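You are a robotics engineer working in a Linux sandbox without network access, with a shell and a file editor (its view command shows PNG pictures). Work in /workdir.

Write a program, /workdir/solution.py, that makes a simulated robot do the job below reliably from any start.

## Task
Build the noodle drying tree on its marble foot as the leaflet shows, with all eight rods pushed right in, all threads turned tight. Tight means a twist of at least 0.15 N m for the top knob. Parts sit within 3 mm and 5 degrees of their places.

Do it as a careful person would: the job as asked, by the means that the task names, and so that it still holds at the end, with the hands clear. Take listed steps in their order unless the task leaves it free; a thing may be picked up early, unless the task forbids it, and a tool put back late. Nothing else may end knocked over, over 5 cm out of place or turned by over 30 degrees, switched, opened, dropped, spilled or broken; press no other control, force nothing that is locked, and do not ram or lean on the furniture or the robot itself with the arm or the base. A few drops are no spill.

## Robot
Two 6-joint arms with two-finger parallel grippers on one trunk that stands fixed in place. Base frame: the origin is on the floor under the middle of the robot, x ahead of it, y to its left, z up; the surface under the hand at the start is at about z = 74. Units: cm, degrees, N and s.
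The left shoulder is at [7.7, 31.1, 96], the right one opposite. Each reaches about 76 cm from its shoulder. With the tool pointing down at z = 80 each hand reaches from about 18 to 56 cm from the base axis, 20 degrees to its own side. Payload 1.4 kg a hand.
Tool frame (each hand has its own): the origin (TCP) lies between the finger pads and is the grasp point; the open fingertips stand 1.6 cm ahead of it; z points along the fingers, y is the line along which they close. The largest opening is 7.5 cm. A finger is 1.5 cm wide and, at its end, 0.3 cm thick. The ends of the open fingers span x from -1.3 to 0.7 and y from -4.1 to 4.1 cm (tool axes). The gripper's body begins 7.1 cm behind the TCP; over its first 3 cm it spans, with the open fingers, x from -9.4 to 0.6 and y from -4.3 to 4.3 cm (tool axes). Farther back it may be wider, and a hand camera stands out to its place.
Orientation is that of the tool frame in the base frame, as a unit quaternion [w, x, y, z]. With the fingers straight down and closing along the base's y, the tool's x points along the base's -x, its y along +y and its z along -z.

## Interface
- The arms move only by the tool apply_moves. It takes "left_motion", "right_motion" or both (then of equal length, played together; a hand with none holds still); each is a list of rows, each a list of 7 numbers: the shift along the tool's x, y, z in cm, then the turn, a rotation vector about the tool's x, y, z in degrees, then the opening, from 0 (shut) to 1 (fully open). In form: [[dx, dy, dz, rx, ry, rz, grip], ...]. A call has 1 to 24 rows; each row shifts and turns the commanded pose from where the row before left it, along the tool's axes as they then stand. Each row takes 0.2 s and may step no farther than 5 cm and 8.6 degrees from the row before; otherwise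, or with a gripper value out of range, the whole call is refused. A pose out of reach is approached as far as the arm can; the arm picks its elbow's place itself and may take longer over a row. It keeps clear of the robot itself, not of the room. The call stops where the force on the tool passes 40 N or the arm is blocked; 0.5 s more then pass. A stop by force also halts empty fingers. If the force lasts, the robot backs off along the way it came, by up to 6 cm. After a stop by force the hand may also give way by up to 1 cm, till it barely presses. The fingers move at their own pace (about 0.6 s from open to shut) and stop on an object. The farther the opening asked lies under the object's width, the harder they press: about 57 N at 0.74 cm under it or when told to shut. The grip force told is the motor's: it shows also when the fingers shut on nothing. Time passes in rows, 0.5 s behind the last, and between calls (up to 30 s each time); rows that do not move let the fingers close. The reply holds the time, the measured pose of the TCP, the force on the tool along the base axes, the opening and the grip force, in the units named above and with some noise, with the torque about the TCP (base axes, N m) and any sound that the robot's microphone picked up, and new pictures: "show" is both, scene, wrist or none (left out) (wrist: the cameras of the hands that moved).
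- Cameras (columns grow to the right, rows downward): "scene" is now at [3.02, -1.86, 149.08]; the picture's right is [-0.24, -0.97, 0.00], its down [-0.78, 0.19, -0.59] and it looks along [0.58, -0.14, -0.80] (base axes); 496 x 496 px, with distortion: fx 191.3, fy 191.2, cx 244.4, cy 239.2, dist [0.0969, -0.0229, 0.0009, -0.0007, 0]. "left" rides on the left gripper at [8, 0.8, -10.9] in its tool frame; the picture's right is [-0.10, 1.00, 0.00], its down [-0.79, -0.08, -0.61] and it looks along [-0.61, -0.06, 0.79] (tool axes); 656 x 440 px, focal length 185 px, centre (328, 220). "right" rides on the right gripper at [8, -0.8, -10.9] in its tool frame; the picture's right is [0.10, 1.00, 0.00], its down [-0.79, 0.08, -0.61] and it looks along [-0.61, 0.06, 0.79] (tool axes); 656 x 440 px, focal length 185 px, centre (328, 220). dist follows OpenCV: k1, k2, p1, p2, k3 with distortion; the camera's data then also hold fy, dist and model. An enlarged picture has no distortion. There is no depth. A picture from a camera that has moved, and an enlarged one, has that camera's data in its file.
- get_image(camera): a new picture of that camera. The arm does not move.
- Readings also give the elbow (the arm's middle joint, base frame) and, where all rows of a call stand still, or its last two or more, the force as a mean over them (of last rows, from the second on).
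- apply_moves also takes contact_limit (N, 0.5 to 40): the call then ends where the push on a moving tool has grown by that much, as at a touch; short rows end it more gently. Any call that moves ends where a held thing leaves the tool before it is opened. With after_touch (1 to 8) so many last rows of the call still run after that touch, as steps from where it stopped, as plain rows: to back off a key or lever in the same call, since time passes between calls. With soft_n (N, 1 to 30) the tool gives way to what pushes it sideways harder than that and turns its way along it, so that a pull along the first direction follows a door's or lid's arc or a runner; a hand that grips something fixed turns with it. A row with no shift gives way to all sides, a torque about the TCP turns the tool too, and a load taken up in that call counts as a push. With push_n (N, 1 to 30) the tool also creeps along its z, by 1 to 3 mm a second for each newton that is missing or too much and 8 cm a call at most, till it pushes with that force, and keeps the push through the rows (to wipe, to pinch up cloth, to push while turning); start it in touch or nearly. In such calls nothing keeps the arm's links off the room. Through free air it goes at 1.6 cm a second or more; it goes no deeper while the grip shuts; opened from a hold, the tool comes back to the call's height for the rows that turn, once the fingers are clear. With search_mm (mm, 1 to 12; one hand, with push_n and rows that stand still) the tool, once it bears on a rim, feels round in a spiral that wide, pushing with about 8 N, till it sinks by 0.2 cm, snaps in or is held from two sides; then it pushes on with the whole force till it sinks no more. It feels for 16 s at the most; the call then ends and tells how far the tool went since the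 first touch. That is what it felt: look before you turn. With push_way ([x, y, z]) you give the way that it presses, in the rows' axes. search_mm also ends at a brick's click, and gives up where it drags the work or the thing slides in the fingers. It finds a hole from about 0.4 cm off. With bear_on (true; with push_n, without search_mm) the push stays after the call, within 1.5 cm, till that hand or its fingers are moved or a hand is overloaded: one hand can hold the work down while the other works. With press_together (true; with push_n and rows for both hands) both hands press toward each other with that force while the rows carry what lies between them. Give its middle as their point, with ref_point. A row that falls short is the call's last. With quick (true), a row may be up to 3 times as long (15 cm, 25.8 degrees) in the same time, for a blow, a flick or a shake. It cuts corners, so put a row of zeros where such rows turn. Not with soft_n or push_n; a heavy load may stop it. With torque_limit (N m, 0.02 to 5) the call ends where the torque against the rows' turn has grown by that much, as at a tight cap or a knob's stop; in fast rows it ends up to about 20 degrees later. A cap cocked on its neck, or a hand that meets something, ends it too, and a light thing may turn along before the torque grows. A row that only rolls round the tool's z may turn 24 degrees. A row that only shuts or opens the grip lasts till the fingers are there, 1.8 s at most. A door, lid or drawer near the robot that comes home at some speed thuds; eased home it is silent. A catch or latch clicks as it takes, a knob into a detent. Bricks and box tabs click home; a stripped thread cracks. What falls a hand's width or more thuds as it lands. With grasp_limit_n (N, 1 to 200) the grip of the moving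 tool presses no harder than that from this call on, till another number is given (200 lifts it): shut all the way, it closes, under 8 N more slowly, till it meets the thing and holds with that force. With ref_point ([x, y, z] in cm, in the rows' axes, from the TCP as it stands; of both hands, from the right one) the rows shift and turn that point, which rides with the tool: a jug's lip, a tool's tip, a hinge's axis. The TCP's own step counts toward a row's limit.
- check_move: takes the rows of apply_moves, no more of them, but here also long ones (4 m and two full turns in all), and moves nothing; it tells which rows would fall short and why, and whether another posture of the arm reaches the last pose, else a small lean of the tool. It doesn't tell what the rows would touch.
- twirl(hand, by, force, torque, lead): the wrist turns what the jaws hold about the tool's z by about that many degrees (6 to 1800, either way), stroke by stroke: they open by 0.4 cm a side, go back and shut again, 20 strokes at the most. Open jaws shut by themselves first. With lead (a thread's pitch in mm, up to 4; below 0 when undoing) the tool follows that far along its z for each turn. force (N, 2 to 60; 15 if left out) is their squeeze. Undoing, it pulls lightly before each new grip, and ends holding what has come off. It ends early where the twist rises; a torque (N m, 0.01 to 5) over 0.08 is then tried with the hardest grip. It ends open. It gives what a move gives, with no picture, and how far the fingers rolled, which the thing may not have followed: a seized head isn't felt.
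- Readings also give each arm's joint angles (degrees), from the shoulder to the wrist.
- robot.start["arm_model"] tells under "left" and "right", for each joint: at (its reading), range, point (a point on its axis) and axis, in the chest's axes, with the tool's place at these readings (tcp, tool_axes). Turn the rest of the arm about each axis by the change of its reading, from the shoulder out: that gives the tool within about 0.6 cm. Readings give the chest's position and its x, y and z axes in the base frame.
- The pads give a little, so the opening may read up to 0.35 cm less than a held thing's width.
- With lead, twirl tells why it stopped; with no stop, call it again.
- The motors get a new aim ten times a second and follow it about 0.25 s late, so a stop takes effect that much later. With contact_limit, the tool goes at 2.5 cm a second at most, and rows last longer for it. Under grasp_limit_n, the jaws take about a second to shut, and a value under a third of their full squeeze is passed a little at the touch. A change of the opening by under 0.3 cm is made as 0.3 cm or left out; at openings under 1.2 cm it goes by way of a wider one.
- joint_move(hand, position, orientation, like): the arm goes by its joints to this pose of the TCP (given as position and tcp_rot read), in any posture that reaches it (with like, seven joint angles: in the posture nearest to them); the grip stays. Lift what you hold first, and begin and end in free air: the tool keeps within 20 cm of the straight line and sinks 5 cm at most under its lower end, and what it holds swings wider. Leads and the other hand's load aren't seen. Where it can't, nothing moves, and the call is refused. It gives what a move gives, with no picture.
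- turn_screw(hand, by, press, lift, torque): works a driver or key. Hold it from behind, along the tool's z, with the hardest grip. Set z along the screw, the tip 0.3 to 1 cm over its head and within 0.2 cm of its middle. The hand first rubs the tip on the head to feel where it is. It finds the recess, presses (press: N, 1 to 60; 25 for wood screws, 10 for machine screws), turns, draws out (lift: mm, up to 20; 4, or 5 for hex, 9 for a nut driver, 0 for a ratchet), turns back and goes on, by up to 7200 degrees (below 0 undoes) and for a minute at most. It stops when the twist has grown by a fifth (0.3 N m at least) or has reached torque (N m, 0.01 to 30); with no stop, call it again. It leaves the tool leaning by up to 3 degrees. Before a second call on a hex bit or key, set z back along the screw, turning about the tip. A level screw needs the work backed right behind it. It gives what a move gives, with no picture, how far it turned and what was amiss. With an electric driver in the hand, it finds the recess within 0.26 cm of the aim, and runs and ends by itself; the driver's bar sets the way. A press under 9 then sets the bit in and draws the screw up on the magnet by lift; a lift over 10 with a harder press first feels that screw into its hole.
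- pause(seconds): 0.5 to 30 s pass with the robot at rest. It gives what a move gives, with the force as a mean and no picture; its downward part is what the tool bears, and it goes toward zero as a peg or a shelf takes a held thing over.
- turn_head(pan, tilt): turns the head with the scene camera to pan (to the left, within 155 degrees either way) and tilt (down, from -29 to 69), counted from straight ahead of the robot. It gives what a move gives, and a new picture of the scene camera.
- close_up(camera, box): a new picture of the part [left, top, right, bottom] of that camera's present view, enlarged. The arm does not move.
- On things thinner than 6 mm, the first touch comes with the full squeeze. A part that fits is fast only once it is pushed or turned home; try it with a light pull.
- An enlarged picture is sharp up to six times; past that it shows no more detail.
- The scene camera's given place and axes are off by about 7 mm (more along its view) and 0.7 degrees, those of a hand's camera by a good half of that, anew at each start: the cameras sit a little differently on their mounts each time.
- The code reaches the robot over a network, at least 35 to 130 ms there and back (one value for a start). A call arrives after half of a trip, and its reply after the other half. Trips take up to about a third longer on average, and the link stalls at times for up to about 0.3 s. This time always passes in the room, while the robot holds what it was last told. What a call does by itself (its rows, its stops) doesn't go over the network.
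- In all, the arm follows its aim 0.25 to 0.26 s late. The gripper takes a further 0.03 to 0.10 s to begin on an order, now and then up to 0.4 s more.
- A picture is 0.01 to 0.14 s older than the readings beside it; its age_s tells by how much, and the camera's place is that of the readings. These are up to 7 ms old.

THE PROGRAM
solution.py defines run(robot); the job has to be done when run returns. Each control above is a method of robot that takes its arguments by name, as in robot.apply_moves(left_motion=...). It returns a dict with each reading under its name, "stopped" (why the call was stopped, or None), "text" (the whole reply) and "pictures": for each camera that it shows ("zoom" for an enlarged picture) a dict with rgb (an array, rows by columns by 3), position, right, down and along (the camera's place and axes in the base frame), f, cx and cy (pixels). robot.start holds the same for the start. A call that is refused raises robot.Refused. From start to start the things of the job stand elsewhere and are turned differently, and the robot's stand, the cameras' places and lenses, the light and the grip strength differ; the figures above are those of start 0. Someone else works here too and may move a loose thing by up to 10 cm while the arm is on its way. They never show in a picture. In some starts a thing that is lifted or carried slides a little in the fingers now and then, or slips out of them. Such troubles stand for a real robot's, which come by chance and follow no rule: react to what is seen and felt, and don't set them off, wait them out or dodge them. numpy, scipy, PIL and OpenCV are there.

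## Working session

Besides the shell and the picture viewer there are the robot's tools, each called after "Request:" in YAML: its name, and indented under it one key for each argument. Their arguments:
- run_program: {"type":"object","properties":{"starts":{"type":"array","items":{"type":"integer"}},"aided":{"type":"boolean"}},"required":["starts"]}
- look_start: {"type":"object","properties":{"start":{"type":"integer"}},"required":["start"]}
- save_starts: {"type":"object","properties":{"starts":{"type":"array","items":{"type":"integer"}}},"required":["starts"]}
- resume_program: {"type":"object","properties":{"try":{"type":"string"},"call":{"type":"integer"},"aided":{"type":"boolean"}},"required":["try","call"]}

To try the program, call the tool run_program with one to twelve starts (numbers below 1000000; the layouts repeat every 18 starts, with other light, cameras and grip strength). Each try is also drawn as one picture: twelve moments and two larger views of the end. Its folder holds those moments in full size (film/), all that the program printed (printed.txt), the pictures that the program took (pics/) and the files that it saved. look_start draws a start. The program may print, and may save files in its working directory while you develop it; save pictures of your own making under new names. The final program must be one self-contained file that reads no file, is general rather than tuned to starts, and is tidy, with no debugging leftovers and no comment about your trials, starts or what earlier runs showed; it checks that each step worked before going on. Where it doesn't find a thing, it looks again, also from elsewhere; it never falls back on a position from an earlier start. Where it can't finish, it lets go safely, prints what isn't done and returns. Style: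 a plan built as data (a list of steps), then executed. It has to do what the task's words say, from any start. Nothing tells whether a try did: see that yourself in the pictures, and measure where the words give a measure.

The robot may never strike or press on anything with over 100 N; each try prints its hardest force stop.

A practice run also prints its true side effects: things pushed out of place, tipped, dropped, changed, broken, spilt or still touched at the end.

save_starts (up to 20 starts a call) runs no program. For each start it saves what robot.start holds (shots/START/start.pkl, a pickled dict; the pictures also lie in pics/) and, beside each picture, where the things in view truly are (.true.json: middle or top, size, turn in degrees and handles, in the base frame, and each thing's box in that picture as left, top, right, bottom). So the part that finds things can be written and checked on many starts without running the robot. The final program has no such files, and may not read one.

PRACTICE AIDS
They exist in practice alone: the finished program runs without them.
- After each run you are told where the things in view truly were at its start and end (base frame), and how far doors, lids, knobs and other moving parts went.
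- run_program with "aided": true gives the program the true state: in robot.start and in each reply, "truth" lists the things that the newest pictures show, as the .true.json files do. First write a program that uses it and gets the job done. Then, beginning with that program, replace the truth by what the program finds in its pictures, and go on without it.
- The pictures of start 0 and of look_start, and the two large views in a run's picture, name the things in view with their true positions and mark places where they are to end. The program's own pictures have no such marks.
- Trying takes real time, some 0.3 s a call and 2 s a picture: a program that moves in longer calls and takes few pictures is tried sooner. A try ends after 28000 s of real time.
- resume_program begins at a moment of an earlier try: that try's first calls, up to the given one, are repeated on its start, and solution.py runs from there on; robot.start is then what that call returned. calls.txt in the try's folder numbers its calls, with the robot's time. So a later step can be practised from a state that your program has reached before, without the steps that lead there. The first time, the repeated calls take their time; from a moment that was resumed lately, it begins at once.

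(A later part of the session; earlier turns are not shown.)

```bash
    here, best = cell.belief[name], (np.inf, None)
    take_grasps = [reach.grasps(functools.partial(reach.taking, here)) for reach in reaches]
    for place in free_places(cell, name, here[:3, 3]):
        first = min(reach.choose(place, grasps) for reach, grasps in zip(reaches, take_grasps))
        if first.cost < best[0]:
            second = min(reach.choose(place, fit_grasps[reach.arm]) for reach in reaches)
            best = min(best, (first.cost + second.cost, first), key=lambda b: b[0])
        if best[0] < 4:
            break
    if best[1] is None:
        raise Missing(f'the {name} lies where it cannot be taken')
    first = best[1]
    take(cell, Reach(cell, first.arm, name).choose(here, [(0, first.grasp)]))
    set_down(cell, first.arm, first.place)


def loose_parts(cell, kind):
    """The parts of a kind that may be taken next, made sure of; one that has strayed comes first."""
    names = [name for name in PARTS + RODS if kind_of(name) == kind and not cell.belief.parents.get(name)]
    for name in names:
        if cell.knows(name) and name in cell.unsure and inspect(cell, name):
            return [name]
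    if not any(map(cell.knows, names)):
        find(cell, names[0])
    return list(filter(cell.knows, names))


def pick_up(cell, kind, seat, stroke):
    """Get a part into a hand so that it can be fitted; gives that arm."""
    for _ in range(3):
        names, fit_grasps, best = loose_parts(cell, kind), {}, Choice(np.inf)
        for arm in cell.arms.values():
            reach = Reach(cell, arm, names[0])
            fit_grasps[arm] = reach.grasps(functools.partial(reach.fitting, seat(), stroke))
            for name in names:
                choice = Reach(cell, arm, name).choose(cell.belief[name], fit_grasps[arm])
                choice.cost += 0.02 * (len(names) > 1) * (80 - norm(cell.belief[name][:3, 3] - arm_base('right')))
                best = min(best, choice)
        if best.arm:
            take(cell, best)
            return best.arm
        relay(cell, names[0], fit_grasps)
    raise Trouble(f'the {kind} could not be taken so that it fits')
E
cat > src/l_fit.py <<'E'
# ---------------------------------------------------------------- fitting a held part

class Fitting:
    """A held part on its way into its seat. Heights count back along the seat's z axis."""

    def __init__(self, cell, arm, step, seat):
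        self.cell, self.arm, self.belief, self.step = cell, arm, cell.belief, step
        self.name, self.helper, self.place = arm.held, cell.other(arm), seat
        twin = self.choose_twin()
        if twin is None:
            put_away(cell, arm)
            raise Trouble(f'the {self.name} was held so that it could not be fitted')
        self.place = seat @ twin

    def choose_twin(self):
        return Reach(self.cell, self.arm, self.name).fitting(self.seat, self.step.stroke, inv(self.arm.grip))[1]

    @property
    def seat(self):
        return self.belief[self.step.base] @ self.place

    @property
    def tip(self):
        return self.arm.grip[:3, 3]

    def at(self, height, wiggle=np.eye(4)):
        return self.seat @ shift(z=height) @ wiggle @ inv(self.arm.grip)

    def height(self):
        return float((inv(self.seat) @ self.belief[self.name])[2, 3])

    def mouth(self, *heights):
        return apply(self.seat, [(0, 0, self.step.stroke + height) for height in heights])

    def look(self, camera, close=False):
        """Look at the seat's mouth and the part, or only its tip; tell which of the two were there."""
        points = self.mouth(-0.7, 1.5)
        if not close:
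            points = np.vstack([points, apply(self.belief[self.name], shape_of(self.name).corners())])
        return set(self.cell.look(camera, self.step.base, self.name, points=points, margin=self.step.margin))

    def allow_play(self):
        """The post has play in the foot, and so has what is on it."""
        if self.step.base != 'foot':
            self.belief.loosen('post', doubt(0.02, (0.25, 0.25, 0.7)))

    def allow_slide(self, cm, degrees):
        self.belief.loosen(self.name, doubt((cm, 0.01, cm), (0.1, degrees, 0.1), self.arm.tool))

    def bring_helper(self):
        axis, mouth = self.seat[:3, 2], self.mouth(0, 0.7, 1.4, 2.5)
        sight = np.cross(np.cross(axis, mouth[0] - self.belief[self.arm.camera][:3, 3]), axis)
        watch(self.cell, self.helper, mouth, across(axis, sight), skip=[self.name, self.step.base])

    def line_up(self):
        """Bring the part just before the mouth, seen from both hands."""
        arm, stroke, both = self.arm, self.step.stroke, {self.name, self.step.base}
        self.allow_play()
        self.allow_slide(0.25, 2.5)
        seen = self.look(arm.camera)
        if self.name not in seen:
            self.allow_slide(0.8, 9)
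            seen |= self.look(arm.camera)
        if seen == both:
            arm.glide(self.at(stroke + 1.0))
        self.bring_helper()
        seen |= self.look(self.helper.camera)
        if self.step.base not in seen:
            raise Lost('foot', f'the {self.step.base} is not where it was')
        if self.name not in seen:
            put_away(self.cell, arm)
            raise Trouble(f'the {self.name} shifted in the fingers')
        arm.settle(self.at(stroke + 0.5), self.tip, within=0.15)
        for camera in (arm.camera, self.helper.camera):
            self.look(camera, close=True)

    def push(self, poses, force):
        self.arm.move(*poses, load=-force * self.seat[:3, 2], point=self.tip)

    def circle(self, height, radius, twist, turns=2):
        angles = np.arange(6 * turns + 1) * 60
        sizes = np.r_[np.linspace(0.6, 1, len(angles) - 1), 0]
        return [self.at(height, pose(level(a) * radius * s, rot(Z * twist * s * np.sin(np.radians(a / 2)))))
                for a, s in zip(angles, sizes)]

    def enter(self):
        """Lead the part in by its chamfer; tell whether it went in."""
        stroke, goal = self.step.stroke, self.step.stroke - self.step.lead
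        self.arm.settle(self.at(stroke + 0.3), self.tip, within=0.1)
        self.push([self.at(h) for h in np.arange(stroke, goal - 0.5, -0.2)], 0.5)
        for share, radius in ((0.3, 0.2), (0.6, 0.35)):
            if self.height() > goal:
                self.push(self.circle(self.height() - 0.4, radius, 2), share * self.step.force)
        return self.height() < goal

    def slide_home(self):
        """Push on, harder where it sticks, till the part stands under the full force."""
        force = 1.0
        for _ in range(30):
            before = self.height()
            stride = float(np.clip(before - 0.2, 0.4, 1.8))
            poses = [self.at(before - d) for d in np.linspace(0, stride, 5)[1:]]
            if force > 3 and before > 0.3:
                poses += self.circle(before - stride, 0.15, 1.5, turns=1)
            self.push(poses, force)
            if before - self.height() > 0.4 * stride + 0.1 and self.height() > -1:
                force = max(1.0, force - 2)
            elif force < self.step.force:
                force = min(self.step.force, force + 3)
            else:
                break
        self.arm.move(self.at(max(self.height(), -self.step.give)))
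        return self.height() < 0.45

    def back_out(self):
        self.arm.glide(self.at(self.step.stroke + 2.0), step=0.8)

    def let_go(self):
        self.arm.release(self.step.base)
        self.arm.set_gap(gap_for(self.name))
        self.arm.glide(self.arm.tool @ shift(z=-RETREAT))

    def check(self, expected=0.0):
        """Look at the part where it was let go; gives its height over the seat."""
        belief = self.belief
        belief.put(self.name, self.place @ shift(z=expected), doubt((0.06, 0.06, 0.35), (1, 1, 1.5), self.place),
                   self.step.base)
        self.allow_play()
        seen = self.look(self.arm.camera) | self.look(self.helper.camera)
        if self.name not in seen:
            corners = apply(belief[self.name], shape_of(self.name).corners())
            watch(self.cell, self.helper, corners, along(corners[0] - arm_base(self.helper.hand)), [self.name], stay=0)
            if self.name not in self.look(self.helper.camera):
                belief.attach(self.name, None)
                raise Lost(self.name, f'the {self.name} did not stay in its place')
        return self.height()

    def insert(self):
        """Bring the part to its seat and into it."""
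        self.arm.travel(self.at(self.step.stroke + 2.5))
        for _ in range(4):
            self.line_up()
            if self.enter() and self.slide_home():
                return
            self.back_out()
        put_away(self.cell, self.arm)
        raise Trouble(f'the {self.name} would not go in')

    def run(self):
        self.insert()
        grasp = inv(self.arm.grip)
        for _ in range(3):
            self.let_go()
            if self.check() < self.step.leeway:
                return
            self.arm.settle(self.belief[self.name] @ grasp @ shift(z=-RETREAT), within=0.15)
            self.arm.glide(self.belief[self.name] @ grasp)
            grip_part(self.arm, self.name)
            self.slide_home()
        self.let_go()
        raise Missing(f'the {self.name} does not go right home')
E
cat > src/m_screw.py <<'E'
# ---------------------------------------------------------------- screwing the knob on

PITCH, THREAD = 0.12, 0.7    # in cm: a turn, and all of the thread
TIGHT = 0.24                 # N m as the motors tell it, their friction included
SQUEEZE, MOST_SQUEEZE = 16, 28


@dataclass
class Swing:
    """A stroke of an arm about an upright axis: its clockwise degrees, where it starts, the grasp."""
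    span: int
    start: int
    arm: Arm
    grasp: np.ndarray


def longest_swing(cell, arm, axis, grasp, heights):
    """The longest stroke that an arm can make with a grasp, at each of these heights."""
    reach, free = Reach(cell, arm, 'knob'), np.ones(72, bool)
    for height in heights:
        poses = [axis @ shift(z=height) @ turn(Z, 5 * k) @ grasp for k in range(72)]
        free &= np.array([arm.spare(T) > 6 for T in poses])
        free &= reach.body.clearances([joints_for(arm.hand, T) for T in poses], reach.room) > 1.0
    best, count = (0, 0), 0
    for k, flag in enumerate(np.r_[free, free]):
        count = count + 1 if flag else 0
        best = max(best, (count, k))
    return Swing(5 * (best[0] - 1), 5 * best[1], arm, grasp)


class Screwing(Fitting):
    """The knob is set on the stud, and turned stroke by stroke till the fingers slip on it.

    The squeeze is chosen so that they slip at a twist which is tight but harms no thread.
    """

    def choose_twin(self):
        swing = longest_swing(self.cell, self.arm, self.seat, inv(self.arm.grip), (THREAD, self.step.stroke + 2.5))
        self.span = max(swing.span, 0)
        return turn(Z, swing.start) if self.span else super().choose_twin()

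    def slide_home(self):
        """Start the thread under a light push."""
        close_on(self.arm, self.name, SQUEEZE)
        self.push([self.at(THREAD, turn(Z, -a)) for a in np.linspace(0, self.span, 2 + self.span // 7)], 2)
        return self.height() < THREAD + 0.2

    def sweep(self, swing, height, begin, end):
        """Turn the hand about the stud, from one share of a stroke to another."""
        angles = swing.start - swing.span * np.linspace(begin, end, 2 + int(abs(end - begin) * swing.span / 7.2))
        swing.arm.move(*(self.seat @ shift(z=height) @ turn(Z, a) @ swing.grasp for a in angles))

    def twist(self, arm):
        """The twist with which the knob holds against the hand."""
        self.cell.call('pause', seconds=0.5)
        return float((arm.torque + np.cross(arm.tool[:3, 3] - self.seat[:3, 3], arm.force) / 100)[2])

    def tighten(self, height):
        """Stroke on till the twist is there; tell whether it is."""
        cell, grasps = self.cell, [shift(z=2.1) @ aimed((0, 0, 0), 0, lean) for lean in (50, 40, 60, 70)]
        swing = max((longest_swing(cell, arm, self.seat, grasp, (0, THREAD)) for grasp in grasps
                     for arm in (self.arm, self.helper)), key=lambda s: s.span + 15 * (s.arm is self.arm))
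        arm, squeeze = swing.arm, SQUEEZE
        self.arm, self.helper = arm, cell.other(arm)
        rest(self.helper)
        arm.opening = gap_for(self.name) / OPEN
        midway = turn(Z, swing.start - swing.span / 2) @ swing.grasp
        arm.travel(self.seat @ shift(z=height) @ midway @ shift(z=-RETREAT))
        self.look(arm.camera)
        arm.glide(self.seat @ shift(z=height) @ midway)
        arm.bias, share, tight = np.zeros(6), 0.5, False
        while not tight and squeeze <= MOST_SQUEEZE:
            self.sweep(swing, max(height, 0), share, 0)
            close_on(arm, self.name, squeeze)
            self.sweep(swing, max(height, 0), 0, 1)
            height, share = height - PITCH * swing.span / 360, 1
            tight = height < 0.3 and self.twist(arm) > TIGHT
            squeeze += 2 * (height < -0.15)
            arm.set_gap(gap_for(self.name) - 0.7)
        self.sweep(swing, 0, 1, 0.5)
        arm.glide(arm.tool @ shift(z=-RETREAT))
        return tight

    def run(self):
        self.insert()
        first = Swing(self.span, 0, self.arm, inv(self.arm.grip))
        self.arm.move(self.arm.tool)
        self.arm.release(self.step.base)
        self.arm.set_gap(gap_for(self.name))
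        self.sweep(first, THREAD, 1, 0.5)
        self.arm.glide(self.arm.tool @ shift(z=-RETREAT))
        height = self.check(THREAD)
        for _ in range(2):
            tight = self.tighten(min(height, THREAD))
            self.bring_helper()
            height = self.check()
            if tight and height < self.step.leeway:
                return
        raise Missing('the knob did not come tight')
E
cat > src/n_steps.py <<'E'
# ---------------------------------------------------------------- the plan

@dataclass
class Step:
    """One picture of the leaflet. Lengths are in cm, along the way on which the part goes in."""
    text: str
    part: str
    base: str
    seats: list            # the part's poses in the base's frame
    stroke: float          # from the mouth to the seat
    lead: float            # once this far in, the part has found its way
    margin: float          # what to take into a picture around the mouth
    force: float = 7.0     # N, the firmest push
    give: float = 0.1      # how far the seat gives way to a push
    leeway: float = 0.3    # how far the part may seem to be short of its seat
    skill: type = Fitting


def onto_post(text, part, height, degrees=0, **more):
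    seat = shift(z=SHOULDER + height) @ turn(Z, degrees)
    return Step(text, part, 'post', [seat], POST_LENGTH - SHOULDER - height, **more)


def rods_into(hub, floor):
    seats = [frame(level(90 * k) * floor + Z * HUB_HEIGHT / 2, level(90 * k), Z) for k in range(4)]
    return Step(f'push four rods into the {hub}', 'rod', hub, seats, HUB_RADIUS - floor, 1.3, 3.0,
                force=2.5, give=0.3, leeway=0.18)


PLAN = [
    Step('stand the lifting stick in the foot', 'stick', 'foot', [shift(*STICK_HOLE, -STICK_HOLE_DEPTH)],
         STICK_HOLE_DEPTH, 0.8, 2.0),
    Step('stand the post in the foot', 'post', 'foot', [shift(z=-POST_HOLE_DEPTH)], POST_HOLE_DEPTH, 0.8, 2.6),
    onto_post('slide the dark hub onto the post', 'dark hub', 0, lead=2.0, margin=3.8),
    onto_post('slide the spacer onto the post', 'spacer', HUB_HEIGHT, lead=2.0, margin=2.4),
    onto_post('slide the red hub onto the post', 'red hub', HUB_HEIGHT + SPACER_HEIGHT, 45, lead=2.0, margin=3.8),
    onto_post('screw the knob on tight', 'knob', 2 * HUB_HEIGHT + SPACER_HEIGHT, lead=0.2, margin=2.4,
              force=4.0, leeway=0.2, skill=Screwing),
    rods_into('dark hub', 0.8),
    rods_into('red hub', 1.13),
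]


def persist(cell, action, tries=6):
    """Carry an action out; after a trouble, take stock and try again."""
    for left in reversed(range(tries)):
        try:
            return action()
        except Missing:
            raise
        except Trouble as trouble:
            print(f'Trouble: {trouble}.')
            if not left:
                raise
            if isinstance(trouble, Lost):
                cell.forget(trouble.name)
                spot(cell, scene_from_above(cell), trouble.name)


def get_ready(cell):
    for arm in cell.arms.values():
        arm.glide(shift(z=max(0, 96 - arm.tool[2, 3])) @ arm.tool)
    survey(cell)
    for arm in cell.arms.values():
        persist(cell, lambda: (cell.knows('foot') or find(cell, 'foot'), calibrate(cell, arm)))
    for name in PARTS:
        if not cell.knows(name):
            persist(cell, lambda: find(cell, name))


def fit_one(cell, step, seat):
    find(cell, 'foot')
    arm = next((arm for arm in cell.arms.values() if arm.held), None)
    arm = arm or pick_up(cell, step.part, lambda: cell.belief[step.base] @ seat, step.stroke)
    rest(cell.other(arm))
    step.skill(cell, arm, step, seat).run()


def carry_out(cell, step):
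    """Fill a step's seats, those first that are farthest from the left arm."""
    def distance(seat):
        return norm(apply(cell.belief[step.base] @ seat, 10 * Z) - arm_base('left'))

    for seat in sorted(step.seats, key=distance, reverse=True):
        persist(cell, lambda: fit_one(cell, step, seat))


def stand_clear(cell):
    """Set down whatever is held, and take the hands away."""
    for arm in cell.arms.values():
        try:
            if arm.held:
                put_away(cell, arm)
            rest(arm)
        except (Trouble, cell.robot.Refused) as trouble:
            print(f'The {arm.hand} hand is not clear: {trouble}.')


def run(robot):
    cell, to_do = Cell(robot), list(PLAN)
    try:
        get_ready(cell)
        while to_do:
            carry_out(cell, to_do[0])
            print(f'Done: {to_do.pop(0).text}.')
    except (Trouble, robot.Refused) as trouble:
        print(f'Stopped: {trouble}.')
    stand_clear(cell)
    for step in to_do:
        print(f'Not done: {step.text}.')
E
cat > dev/e_dbg.py <<'E'
import pickle,traceback,time,os,builtins
np.set_printoptions(precision=2,suppress=True,linewidth=200)
_n=[0];BASE=[0]
def CN(cell): return BASE[0]+len(getattr(cell.robot,'log',[0]))-1
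def _dots(im,view,sh,T,c):
    for u in view.project(apply(T,view.visible(sh,T)[0])):
        cv2.circle(im,tuple(np.round(u*16).astype(int).tolist()),12,c,-1,cv2.LINE_AA,4)
def _shot(self,view):
    if not hasattr(view,'saved'):
        view.saved=1;SHOTS.append(dict(call=getattr(view,'call',None),cam=view.name,camera=view.camera,poses={n:self.belief[n] for n in self.things+list(SIDE)},gaps={h:a.gap for h,a in self.arms.items()}))
def _note(self,view,name,fit,prior):
    _n[0]+=1
    im=view.rgb.copy();sh=shape_of(name)
    _dots(im,view,sh,prior,(255,0,255));_dots(im,view,sh,fit.pose,(0,255,255))
    cv2.putText(im,f'{_n[0]} {name} {fit.support:.2f} c{CN(self)}',(5,20),0,.6,(255,255,0),2)
    if view.size[0]<700: cv2.imwrite(f'fit_{_n[0]:03d}.jpg',im[...,::-1],[1,85])
    _shot(self,view)
    LOG(f'  fit{_n[0]} c{CN(self)} {view.name[:5]} {name} sup {fit.support:.2f} n {fit.count} d',offset(fit.pose,prior))
def _note_search(self,plan,sharp,name,mark,T):
    _n[0]+=1;view=sharp or plan;im=view.rgb.copy();_shot(self,view)
    if T is not None: _dots(im,view,shape_of(name),T,(0,255,255))
    cv2.putText(im,f'{_n[0]} SEARCH {name} {mark:.2f} c{CN(self)}',(5,20),0,.6,(255,255,0),2)
    if sharp or CN(self)>40 or name=='spacer': cv2.imwrite(f'fit_{_n[0]:03d}.jpg',im[...,::-1],[1,85])
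    LOG(f' search{_n[0]} c{CN(self)} {view.name[:5]} {name} mark {mark:.2f}',*(() if T is None else (apply(T,shape_of(name).middle),'tilt',round(angle(T[:3,2],Z)))))
SHOTS=[]
Cell.note=_note;Cell.note_search=_note_search
_log=open('dbg.txt','w')
def LOG(*a): builtins.print(*a,file=_log,flush=True)
def print(*a): LOG('>>',*a);builtins.print(*a)
def extra(r): return [l for l in r['text'].split('\n') if not l.startswith(('left_','right_','time','chest','head','left joints','right joints'))]
_call=Cell.call
def _logged(self,control,**kw):
    r=_call(self,control,**kw);self.last=r if 'time' in r else getattr(self,'last',None)
    if control not in('close_up','get_image','turn_head','pause') and (extra(r) or r['stopped']): LOG(f'  ! c{CN(self)}',r['stopped'],extra(r))
    return r
Cell.call=_logged
_zoom=Cell.zoom
def _z(self,*a):
    v=_zoom(self,*a);v.call=CN(self);return v
Cell.zoom=_z
def show(arm,tag,*more):
    r=arm.cell.last
    LOG(f'c{CN(arm.cell)} t{r["time"]:.0f} cpu{time.process_time():.0f}',tag,arm.hand,'p',arm.tool[:3,3],'F',arm.force,'gap',arm.gap,*more)
def checkpoint(c,tag):
    st=dict(call=CN(c),belief=vars(c.belief),arms={h:{k:v for k,v in vars(a).items() if k not in('cell','belief')} for h,a in c.arms.items()},
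        cell={k:v for k,v in vars(c).items() if k not in('robot','belief','arms','last','table')},table=c.table.points if c.table else None)
    pickle.dump(st,open(f'ck_{CN(c)}.pkl','wb'));LOG('== checkpoint',tag,'call',CN(c))
def restore(robot,path):
    st=pickle.load(open(path,'rb'));c=Cell.__new__(Cell);vars(c).update(st['cell']);c.robot=robot;c.table=Convex(st['table'])
    c.belief=Belief();vars(c.belief).update(st['belief']);c.arms={h:Arm(c,h) for h in SIDE}
    for h,a in c.arms.items(): vars(a).update(st['arms'][h])
    BASE[0]=st['call'];c.last=robot.start;return c
def miss(f): return offset(inv(f.seat)@f.belief[f.name],np.eye(4))
def _after(owner,name,g):
    old=owner[name] if isinstance(owner,dict) else getattr(owner,name)
    def new(*a,**k):
        r=old(*a,**k);g(r,*a,**k);return r
    owner.__setitem__(name,new) if isinstance(owner,dict) else setattr(owner,name,new)
def _before(owner,name,g):
    old=owner[name] if isinstance(owner,dict) else getattr(owner,name)
    def new(*a,**k):
        g(*a,**k);return old(*a,**k)
    owner.__setitem__(name,new) if isinstance(owner,dict) else setattr(owner,name,new)
_G=globals()
_after(Fitting,'push',lambda r,f,p,force:show(f.arm,f' push {force:.1f} n{len(p)}',miss(f)))
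_after(Fitting,'line_up',lambda r,f:show(f.arm,'lined',miss(f),'doubt',np.sqrt(np.diag(f.belief.doubt(f.name,f.step.base)))))
_after(Fitting,'check',lambda r,f,*a:show(f.arm,'CHECK '+f.name,miss(f),'doubt',np.sqrt(np.diag(f.belief.doubt(f.name,f.step.base)))[:3]))
_after(Screwing,'twist',lambda r,f,a:show(a,f'twist {r:.2f}',a.cell.last[a.hand+'_finger_force']))
_before(_G,'take',lambda c,ch:LOG(f'TAKE c{CN(c)} cpu{time.process_time():.0f}',ch.name,ch.arm.hand,f'cost {ch.cost:.2f}',ch.grasp[:3,3],'lean',round(angle(ch.grasp[:3,2],-Z)*np.sign(ch.grasp[0,2]))))
_after(_G,'take',lambda r,c,ch:show(ch.arm,'taken',offset(ch.arm.grip,inv(ch.grasp))))
_before(_G,'set_down',lambda c,a,p:LOG('SET DOWN',a.held,p[:3,3],p[:3,2]))
_before(_G,'fit_one',lambda c,st,seat:checkpoint(c,st.part+' '+str([k for k,s in enumerate(st.seats) if s is seat])))
_run=run
def main(robot): _run(robot)
def run(robot):
    robot=Rec(robot)
    try: main(robot)
    except Exception: traceback.print_exc(file=_log);_log.flush();builtins.print('CRASH')
    robot.save();pickle.dump(SHOTS,open('shots.pkl','wb'))
E
dev/mk.sh dev/e_common.py dev/e_dbg.py; wc solution.py; python3 -m pyflakes solution.py 2>&1 | head
```

```text
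  2381  12973 109782 solution.py
python3.13: No module named pyflakes
```

```bash
cd /workdir; wc -l src/*.py dev/head.py dev/e_common.py dev/e_dbg.py; cat dev/mk.sh; cat dev/head.py; cat src/a_geom.py src/b_shape.py src/c_parts.py
```

```text
    96 src/a_geom.py
   186 src/b_shape.py
   119 src/c_parts.py
   228 src/c_view.py
   152 src/c_wfind.py
    75 src/d_kin.py
   133 src/e_belief.py
   155 src/f_plan.py
   156 src/g_arm.py
   138 src/h_cell.py
    51 src/i_watch.py
   138 src/i_xfind.py
   130 src/j_hold.py
   120 src/k_skills.py
   161 src/l_fit.py
    99 src/m_screw.py
   110 src/n_steps.py
    10 dev/head.py
    10 dev/e_common.py
    79 dev/e_dbg.py
  2346 total
#!/bin/bash
# usage: mk.sh main.py  -> solution.py = head + src + main
cd /workdir
( cat dev/head.py; for f in src/*.py; do echo; echo; cat $f; done; echo; cat "$@" ) > solution.py
python3 -m py_compile solution.py
import functools
import itertools
from dataclasses import dataclass, field

import cv2
import numpy as np
from scipy.optimize import least_squares
from scipy.spatial import ConvexHull, KDTree
from scipy.spatial.distance import cdist
from scipy.spatial.transform import Rotation
# ---------------------------------------------------------------- geometry

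X, Y, Z = np.eye(3)


def unit(v):
    v = np.asarray(v, float)
    return v / np.maximum(np.linalg.norm(v, axis=-1, keepdims=True), 1e-12)


def rot(degrees):
    """Rotation matrix of a rotation vector given in degrees."""
    return cv2.Rodrigues(np.radians(np.asarray(degrees, float)))[0]


def rotvec(R):
    return np.degrees(Rotation.from_matrix(R[:3, :3]).as_rotvec())


def pose(p=(0, 0, 0), R=None):
    T = np.eye(4)
    T[:3, 3] = p
    if R is not None:
        T[:3, :3] = R[:3, :3]
    return T


def shift(x=0.0, y=0.0, z=0.0):
    return pose((x, y, z))


def turn(axis, degrees):
    return pose(R=rot(np.asarray(axis, float) * degrees))


def inv(T):
    return pose(-T[:3, :3].T @ T[:3, 3], T[:3, :3].T)


def apply(T, points):
    return np.asarray(points, float) @ T[:3, :3].T + T[:3, 3]


def nudged(T, d):
    """T shifted by d[:3] and turned about its own origin by d[3:], in the outer axes."""
    return pose(T[:3, 3] + d[:3], rot(d[3:6]) @ T[:3, :3])


def offset(T, base):
    """The nudge that takes base to T."""
    return np.r_[T[:3, 3] - base[:3, 3], rotvec(T[:3, :3] @ base[:3, :3].T)]


def frame(p, z, x=X):
    """Pose at p with its z axis along z and its x axis as near to x as can be."""
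    z = unit(z)
    if np.linalg.norm(np.cross(z, x)) < 1e-6:
        x = np.roll(x, 1)
    y = unit(np.cross(z, x))
    return pose(p, np.column_stack([np.cross(y, z), y, z]))


def heading(v):
    return float(np.degrees(np.arctan2(v[1], v[0])))


def level(degrees):
    return np.array([np.cos(np.radians(degrees)), np.sin(np.radians(degrees)), 0.0])


def angle(a, b):
    return float(np.degrees(np.arccos(np.clip(unit(a) @ unit(b), -1, 1))))


def wrap(degrees, period=360.0):
    return (degrees + period / 2) % period - period / 2


def norm(v):
    return float(np.linalg.norm(v))


def twice(T):
    """The rotation of T, for both halves of a nudge."""
    return np.kron(np.eye(2), T[:3, :3])


def doubt(shifts, turns, axes=np.eye(3)):
    """Covariance of a nudge, from standard deviations in cm and degrees along some axes."""
    deviations = np.r_[np.broadcast_to(shifts, 3), np.broadcast_to(turns, 3)]
    return twice(axes) @ np.diag(deviations ** 2.0) @ twice(axes).T


def firmness(shifts, turns, axes=np.eye(3)):
    """The inverse of that covariance; a deviation may be infinite."""
    return doubt(1 / np.asarray(shifts, float), 1 / np.asarray(turns, float), axes)
# ---------------------------------------------------------------- shapes

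class Convex:
    """The convex hull of some points, as planes."""

    def __init__(self, points):
        self.points = np.asarray(points, float)
        planes = np.unique(ConvexHull(self.points).equations.round(6), axis=0)
        self.normals, self.offsets = planes[:, :3], planes[:, 3]
        self.low, self.high = self.points.min(axis=0), self.points.max(axis=0)

    def hides(self, points, eye, grow):
        """Which of the points it hides from the eye, when grown by so much."""
        start = points @ self.normals.T + self.offsets - grow
        rate = (eye - points) @ self.normals.T
        cross = -start / np.where(np.abs(rate) < 1e-9, 1e-9, rate)
        enter = np.where(rate < 0, cross, 0).max(axis=1)
        leave = np.where(rate >= 0, cross, 1).min(axis=1)
        return np.maximum(enter, 0) < np.minimum(leave, 1)

    def distance(self, points):
        return (points @ self.normals.T + self.offsets).max(axis=-1)


def square(side, centre=(0, 0), degrees=0.0):
    corners = [level(degrees + 45 + 90 * k)[:2] * side / np.sqrt(2) for k in range(4)]
    return np.array(corners) + centre


def circle(radius, count=16):
    return np.array([level(360 * k / count)[:2] * radius for k in range(count)])


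def at_height(outline, z):
    return np.column_stack([outline, np.full(len(outline), float(z))])


def block(xs, ys, zs):
    return Convex(list(itertools.product(xs, ys, zs)))


class Shape:
    """A rigid thing as the cameras see it: points on its edges, round flanks, solid pieces."""

    def __init__(self, spacing=0.15, bare=False):
        self.spacing, self.bare = spacing, bare
        self.edges, self.creased = np.zeros((0, 4, 3)), np.zeros(0, bool)
        self.flanks = np.zeros((0, 3))
        self.solids, self.core, self.slabs = [], None, []

    def add(self, rows, sharp=True):
        """Take in edge points as rows of point, tangent and the normals of the two faces."""
        self.edges = np.concatenate([self.edges, rows])
        self.creased = np.r_[self.creased, [sharp and row[2] @ row[3] < 0.85 for row in rows]]
        return self

    def edge(self, a, b, face, other_face):
        count = max(2, int(norm(b - a) / self.spacing))
        self.add([[a + (b - a) * (k + 0.5) / count, unit(b - a), unit(face), unit(other_face)]
                  for k in range(count)])

    def prism(self, outline, low, high, ends=(True, True), hollow=False):
        """The edges of an upright prism, or of a hole of that form."""
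        for a, b, c in zip(outline, np.roll(outline, -1, 0), np.roll(outline, -2, 0)):
            bottom, top = at_height([a, b, c], low), at_height([a, b, c], high)
            side, following = np.cross(np.diff(top, axis=0), Z) * (-1 if hollow else 1)
            if high > low:
                self.edge(bottom[1], top[1], side, following)
            if ends[0]:
                self.edge(bottom[0], bottom[1], side, -Z)
            if ends[1]:
                self.edge(top[0], top[1], side, Z)
        return self

    def tower(self, profile):
        """A square body about z from (side, height) points."""
        rings = [at_height(square(side), z) for side, z in profile]
        bands = [np.cross(np.roll(a, -1, 0) - a, b - a) for a, b in zip(rings, rings[1:])]
        faces = [[-Z] * 4] + bands + [[Z] * 4]
        for k, ring in enumerate(rings):
            for j in range(4):
                self.edge(ring[j], ring[(j + 1) % 4], faces[k][j], faces[k + 1][j])
        for a, b, band in zip(rings, rings[1:], bands):
            if b[0, 2] > a[0, 2]:
                self.solids.append(Convex(np.vstack([a, b])))
                for j in range(4):
                    self.edge(a[j], b[j], band[j - 1], band[j])
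        return self

    def solid(self, outline, low, high):
        self.solids.append(Convex(np.vstack([at_height(outline, low), at_height(outline, high)])))
        return self

    def walls(self, outline, hole, low, high):
        """Solid pieces between an outline and a square hole in it."""
        for a, b in zip(hole, np.roll(hole, -1, 0)):
            out = unit(a + b - 2 * hole.mean(axis=0))
            depth = (outline - a) @ out
            points = list(outline[depth > 0])
            for p, q, u, v in zip(outline, np.roll(outline, -1, 0), depth, np.roll(depth, -1)):
                if u * v < 0:
                    points.append(p + (q - p) * u / (u - v))
            self.solid(np.array(points), low, high)
        return self

    def ring(self, T, radius, slopes, sharp=True):
        """A circular edge about T's z between two faces, given as (outward, upward) normals."""
        rows, count = [], max(28, int(6 * radius / self.spacing))
        for k in range(count):
            out = level(360 * k / count)
            faces = [unit(out * r + Z * z) for r, z in slopes]
            rows.append(np.array([out * radius, np.cross(Z, out), *faces]) @ T[:3, :3].T)
            rows[-1][0] += T[:3, 3]
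        return self.add(rows, sharp)

    def lathe(self, profile, rims=()):
        """A round body about z from (radius, height) points, with sharp edges at the named ones."""
        profile = np.array(profile, float)
        steps = np.diff(profile, axis=0)
        faces = [(0, -1)] + [(dz, -dr) for dr, dz in steps] + [(0, 1)]
        for k, (r, z) in enumerate(profile):
            self.ring(shift(z=z), r, faces[k:k + 2], k in rims)
        for (r, z), (dr, dz) in zip(profile, steps):
            if dz > 0:
                count = max(1, int(dz / self.spacing))
                part = (np.arange(count) + 0.5) / count
                rows = np.column_stack([r + dr * part, z + dz * part, np.full(count, dr / dz)])
                self.flanks = np.vstack([self.flanks, rows])
                self.solids.append(Convex(np.vstack([at_height(circle(r), z),
                                                     at_height(circle(r + dr), z + dz)])))
        return self

    def slab(self, x, y, halves, top):
        """Note a flat top on which things may lie."""
        self.slabs.append((shift(x, y, top), halves))
        return self

    def outline(self, eye):
        """Points and tangents of the edges that face an eye given in the shape's own frame."""
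        points, tangents, first, second = self.edges.transpose(1, 0, 2)
        sight = unit(eye - points)
        facing = np.sort([(sight * first).sum(1), (sight * second).sum(1)], axis=0)
        shown = (facing[1] > 0) & ((facing[0] <= 0) | ((facing[0] > 0.1) & self.creased))
        points, tangents = [points[shown]], [tangents[shown]]
        radius, height, slope = self.flanks.T
        cosine = (radius + slope * (eye[2] - height)) / max(norm(eye[:2]), 1e-6)
        real = np.abs(cosine) < 0.97
        for side in (-1, 1):
            phi = np.arctan2(eye[1], eye[0]) + side * np.arccos(cosine[real])
            out = np.column_stack([np.cos(phi), np.sin(phi), 0 * phi])
            points.append(out * radius[real, None] + height[real, None] * Z)
            tangents.append(unit(out * slope[real, None] + Z))
        return np.vstack(points), np.vstack(tangents)

    def showing(self, T, eye):
        """The part of that outline which the shape at T does not hide itself."""
        points, tangents = self.outline(apply(inv(T), eye))
        keep = slice(None) if self.bare else ~self.hides(T, apply(T, points), eye, -0.015)
        return points[keep], tangents[keep]

    def hides(self, T, points, eye, grow):
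        back = inv(T)
        points, eye = apply(back, points), apply(back, eye)
        hidden, sights = np.zeros(len(points), bool), unit(points - eye)
        for solid in self.solids:
            aside = np.linalg.norm(np.cross(sights, (solid.low + solid.high) / 2 - eye), axis=1)
            near = aside < norm(solid.high - solid.low) / 2 + 2 * abs(grow)
            if near.any():
                hidden[near] |= solid.hides(points[near], eye, grow)
        return hidden

    def corners(self):
        return np.vstack([solid.points for solid in self.solids])

    def filling(self):
        """Points inside the piece that has the thing's colour."""
        solids, rng = self.core or self.solids, np.random.default_rng(0)
        sizes = np.array([norm(solid.high - solid.low) for solid in solids])
        picks = [solids[k].points for k in rng.choice(len(solids), 50, p=sizes / sizes.sum())]
        return np.array([rng.dirichlet(np.full(len(p), 1.5 / len(p))) @ p * 0.85 + 0.15 * p.mean(axis=0) for p in picks])

    def middle(self):
        points = np.vstack([solid.points for solid in self.core or self.solids])
        return (points.min(axis=0) + points.max(axis=0)) / 2
# ---------------------------------------------------------------- the parts and the hand

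TABLE = 74.0
FOOT_HEIGHT, POST_HOLE_DEPTH, STICK_HOLE_DEPTH = 3.2, 2.4, 2.2
STICK_HOLE = (5.0, -5.0)
SHOULDER, POST_TOP, POST_LENGTH = 15.2, 23.7, 24.9
HUB_HEIGHT, SPACER_HEIGHT, KNOB_HEIGHT = 2.6, 3.4, 3.4
ROD_LENGTH, HUB_RADIUS = 14.0, 3.0
RACK = [frame((-ROD_LENGTH / 2, 3.4 * (k - 3.5), 1.3), X, Z) for k in range(8)]


def foot_shape():
    """Origin in the middle of the top face."""
    shape = Shape(0.3).prism(square(15), -FOOT_HEIGHT, 0)
    shape.walls(square(15), square(2.48), -FOOT_HEIGHT, 0).slab(0, 0, (7.5, 7.5), 0)
    shape.spacing = 0.12
    shape.prism(square(2.48), -POST_HOLE_DEPTH, 0, (False, True), hollow=True)
    return shape.prism(square(1.09, STICK_HOLE), -STICK_HOLE_DEPTH, 0, (False, True), hollow=True)


def stick_shape():
    """Origin at the blue end."""
    shape = Shape(0.12).tower([(0.69, 0), (1, 0.3), (1, 14)]).prism(square(1), 11, 11, (True, False))
    shape.core = Shape().solid(square(0.8), 0, 11).solids
    return shape


def post_shape():
    """Origin at the thick end."""
    profile = [(2, 0), (2.4, 0.3), (2.4, SHOULDER), (1.6, SHOULDER), (1.6, POST_TOP - 0.3), (1.2, POST_TOP)]
    return Shape(0.15).tower(profile).lathe([(0.36, POST_TOP), (0.36, POST_LENGTH)], rims=(1,))


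def hub_shape(hole_turn):
    """Origin in the middle of the underside; the rods' holes face along x and y."""
    outline = np.array([apply(turn(Z, 90 * k), (3, y, 0))[:2] for k in range(4) for y in (-1.8, 1.8)])
    hole = square(1.66, degrees=hole_turn)
    shape = Shape(0.15).prism(outline, 0, HUB_HEIGHT).prism(hole, 0, HUB_HEIGHT, hollow=True)
    for k in range(4):
        mouth = frame(level(90 * k) * 3 + Z * HUB_HEIGHT / 2, level(90 * k))
        shape.ring(mouth, 0.52, [(0, 1), (0, -1)])
    return shape.walls(outline, hole, 0, HUB_HEIGHT)


def spacer_shape():
    shape = Shape(0.1).prism(square(2.57), 0, SPACER_HEIGHT)
    shape.prism(square(1.67), 0, SPACER_HEIGHT, hollow=True)
    return shape.walls(square(2.57), square(1.67), 0, SPACER_HEIGHT)


def knob_shape():
    profile = [(1.39, 0), (1.39, 1.3), (1.69, 2.0), (1.59, 2.8), (0.89, KNOB_HEIGHT)]
    return Shape(0.08).lathe(profile, rims=(0, 4))


def rod_shape():
    profile = [(0.37, 0), (0.5, 0.15), (0.5, ROD_LENGTH - 0.15), (0.37, ROD_LENGTH)]
    return Shape(0.2).lathe(profile, rims=(0, 3))


def board_shape(length, width, bars):
    """Origin in the middle of the top face; bars run along y, given as (x, y, length, height)."""
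    outline = square(1) * (length, width)
    shape = Shape(0.5).prism(outline, -1, 0).solid(outline, -1, 0).slab(0, 0, (length / 2, width / 2), 0)
    shape.core = shape.solids[:1]
    for x, y, span, height in bars:
        shape.solid(square(1) * (0.85, span) + (x, y), 0, height).slab(x, y, (0.42, span / 2), min(height, 0.8))
    return shape


def leaflet_shape(width=42.0, back=0.42):
    """Origin in the middle of the lower edge; it leans back along x. Only its lowest strip is drawn."""
    def sheet(height):
        return np.array([(0, -1, 0), (back, -1, 1), (back, 1, 1), (0, 1, 0)]) * (height, width / 2, height)

    shape, front, strip = Shape(0.4, bare=True), np.array([-1, 0, back]), sheet(5)
    for k in (0, 2, 3):
        shape.edge(strip[k], strip[(k + 1) % 4], front, -front)
    shape.core, shape.solids = ([Convex(np.vstack([sheet(h), sheet(h) + 0.3 * X]))] for h in (5, 27))
    return shape


SHAPES = {'post board': board_shape(29, 26, [(-6.1, 4.5, 3, 0.8), (2.9, 4.5, 3, 0.8), (6.7, 10, 4, 0.4)]),
          'rod board': board_shape(19, 28, [(x, 0, 26.4, 1.25) for x in (-5, 5)]),
          'leaflet': leaflet_shape(), 'foot': foot_shape(), 'stick': stick_shape(), 'post': post_shape(),
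          'dark hub': hub_shape(0), 'spacer': spacer_shape(), 'red hub': hub_shape(45),
          'knob': knob_shape(), 'rod': rod_shape()}


def kind_of(name):
    return name.rstrip(' 0123456789')


def shape_of(name):
    return SHAPES[kind_of(name)]


PLATE = Shape().solid(square(1) * (23, 80) + (4.7, 0), 87, 90)
OPEN = 7.5
FINGER_SECTIONS = [(1.6, -0.6, 0, 0.3), (0.9, -1.0, 0, 0.4), (-1.1, -2.8, 0.05, 0.75),
                   (-4.0, -5.6, 0.2, 1.95), (-6.5, -9.4, 0.3, 2.9)]
FINGER_EDGES = [((0.58, 0.33, 1.2), (0.59, 0.70, -0.9)), ((0.63, 1.03, -1.9), (0.64, 2.16, -4.6)),
                ((-0.95, -0.04, 0.9), (-4.15, 0.16, -2.6)), ((0.58, 0.04, 1.6), (0.58, 0.18, 1.6))]


@functools.cache
def gripper_shape(gap):
    """The gripper in the tool frame: the fingers' outlines and all that blocks a view."""
    shape = Shape(0.12, bare=True)
    for side in (-1, 1):
        for a, b in np.add(FINGER_EDGES, (0, gap / 2, 0)) * (1, side, 1):
            shape.edge(a, b, X - Z, Z - X)
        for pair in zip(FINGER_SECTIONS, FINGER_SECTIONS[1:]):
            shape.solids.append(Convex([(x, side * (gap / 2 + y), z) for z, back, *ys in pair
                                        for x in (back, 0.65) for y in ys]))
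    half = max(4.3, gap / 2 + 2.9)
    shape.solids.append(block((-9.4, 0.65), (-half, half), (-9.8, -6.3)))
    shape.solids.append(block((-7.4, -1.4), (-3, 3), (-22, -9.8)))
    return shape
```

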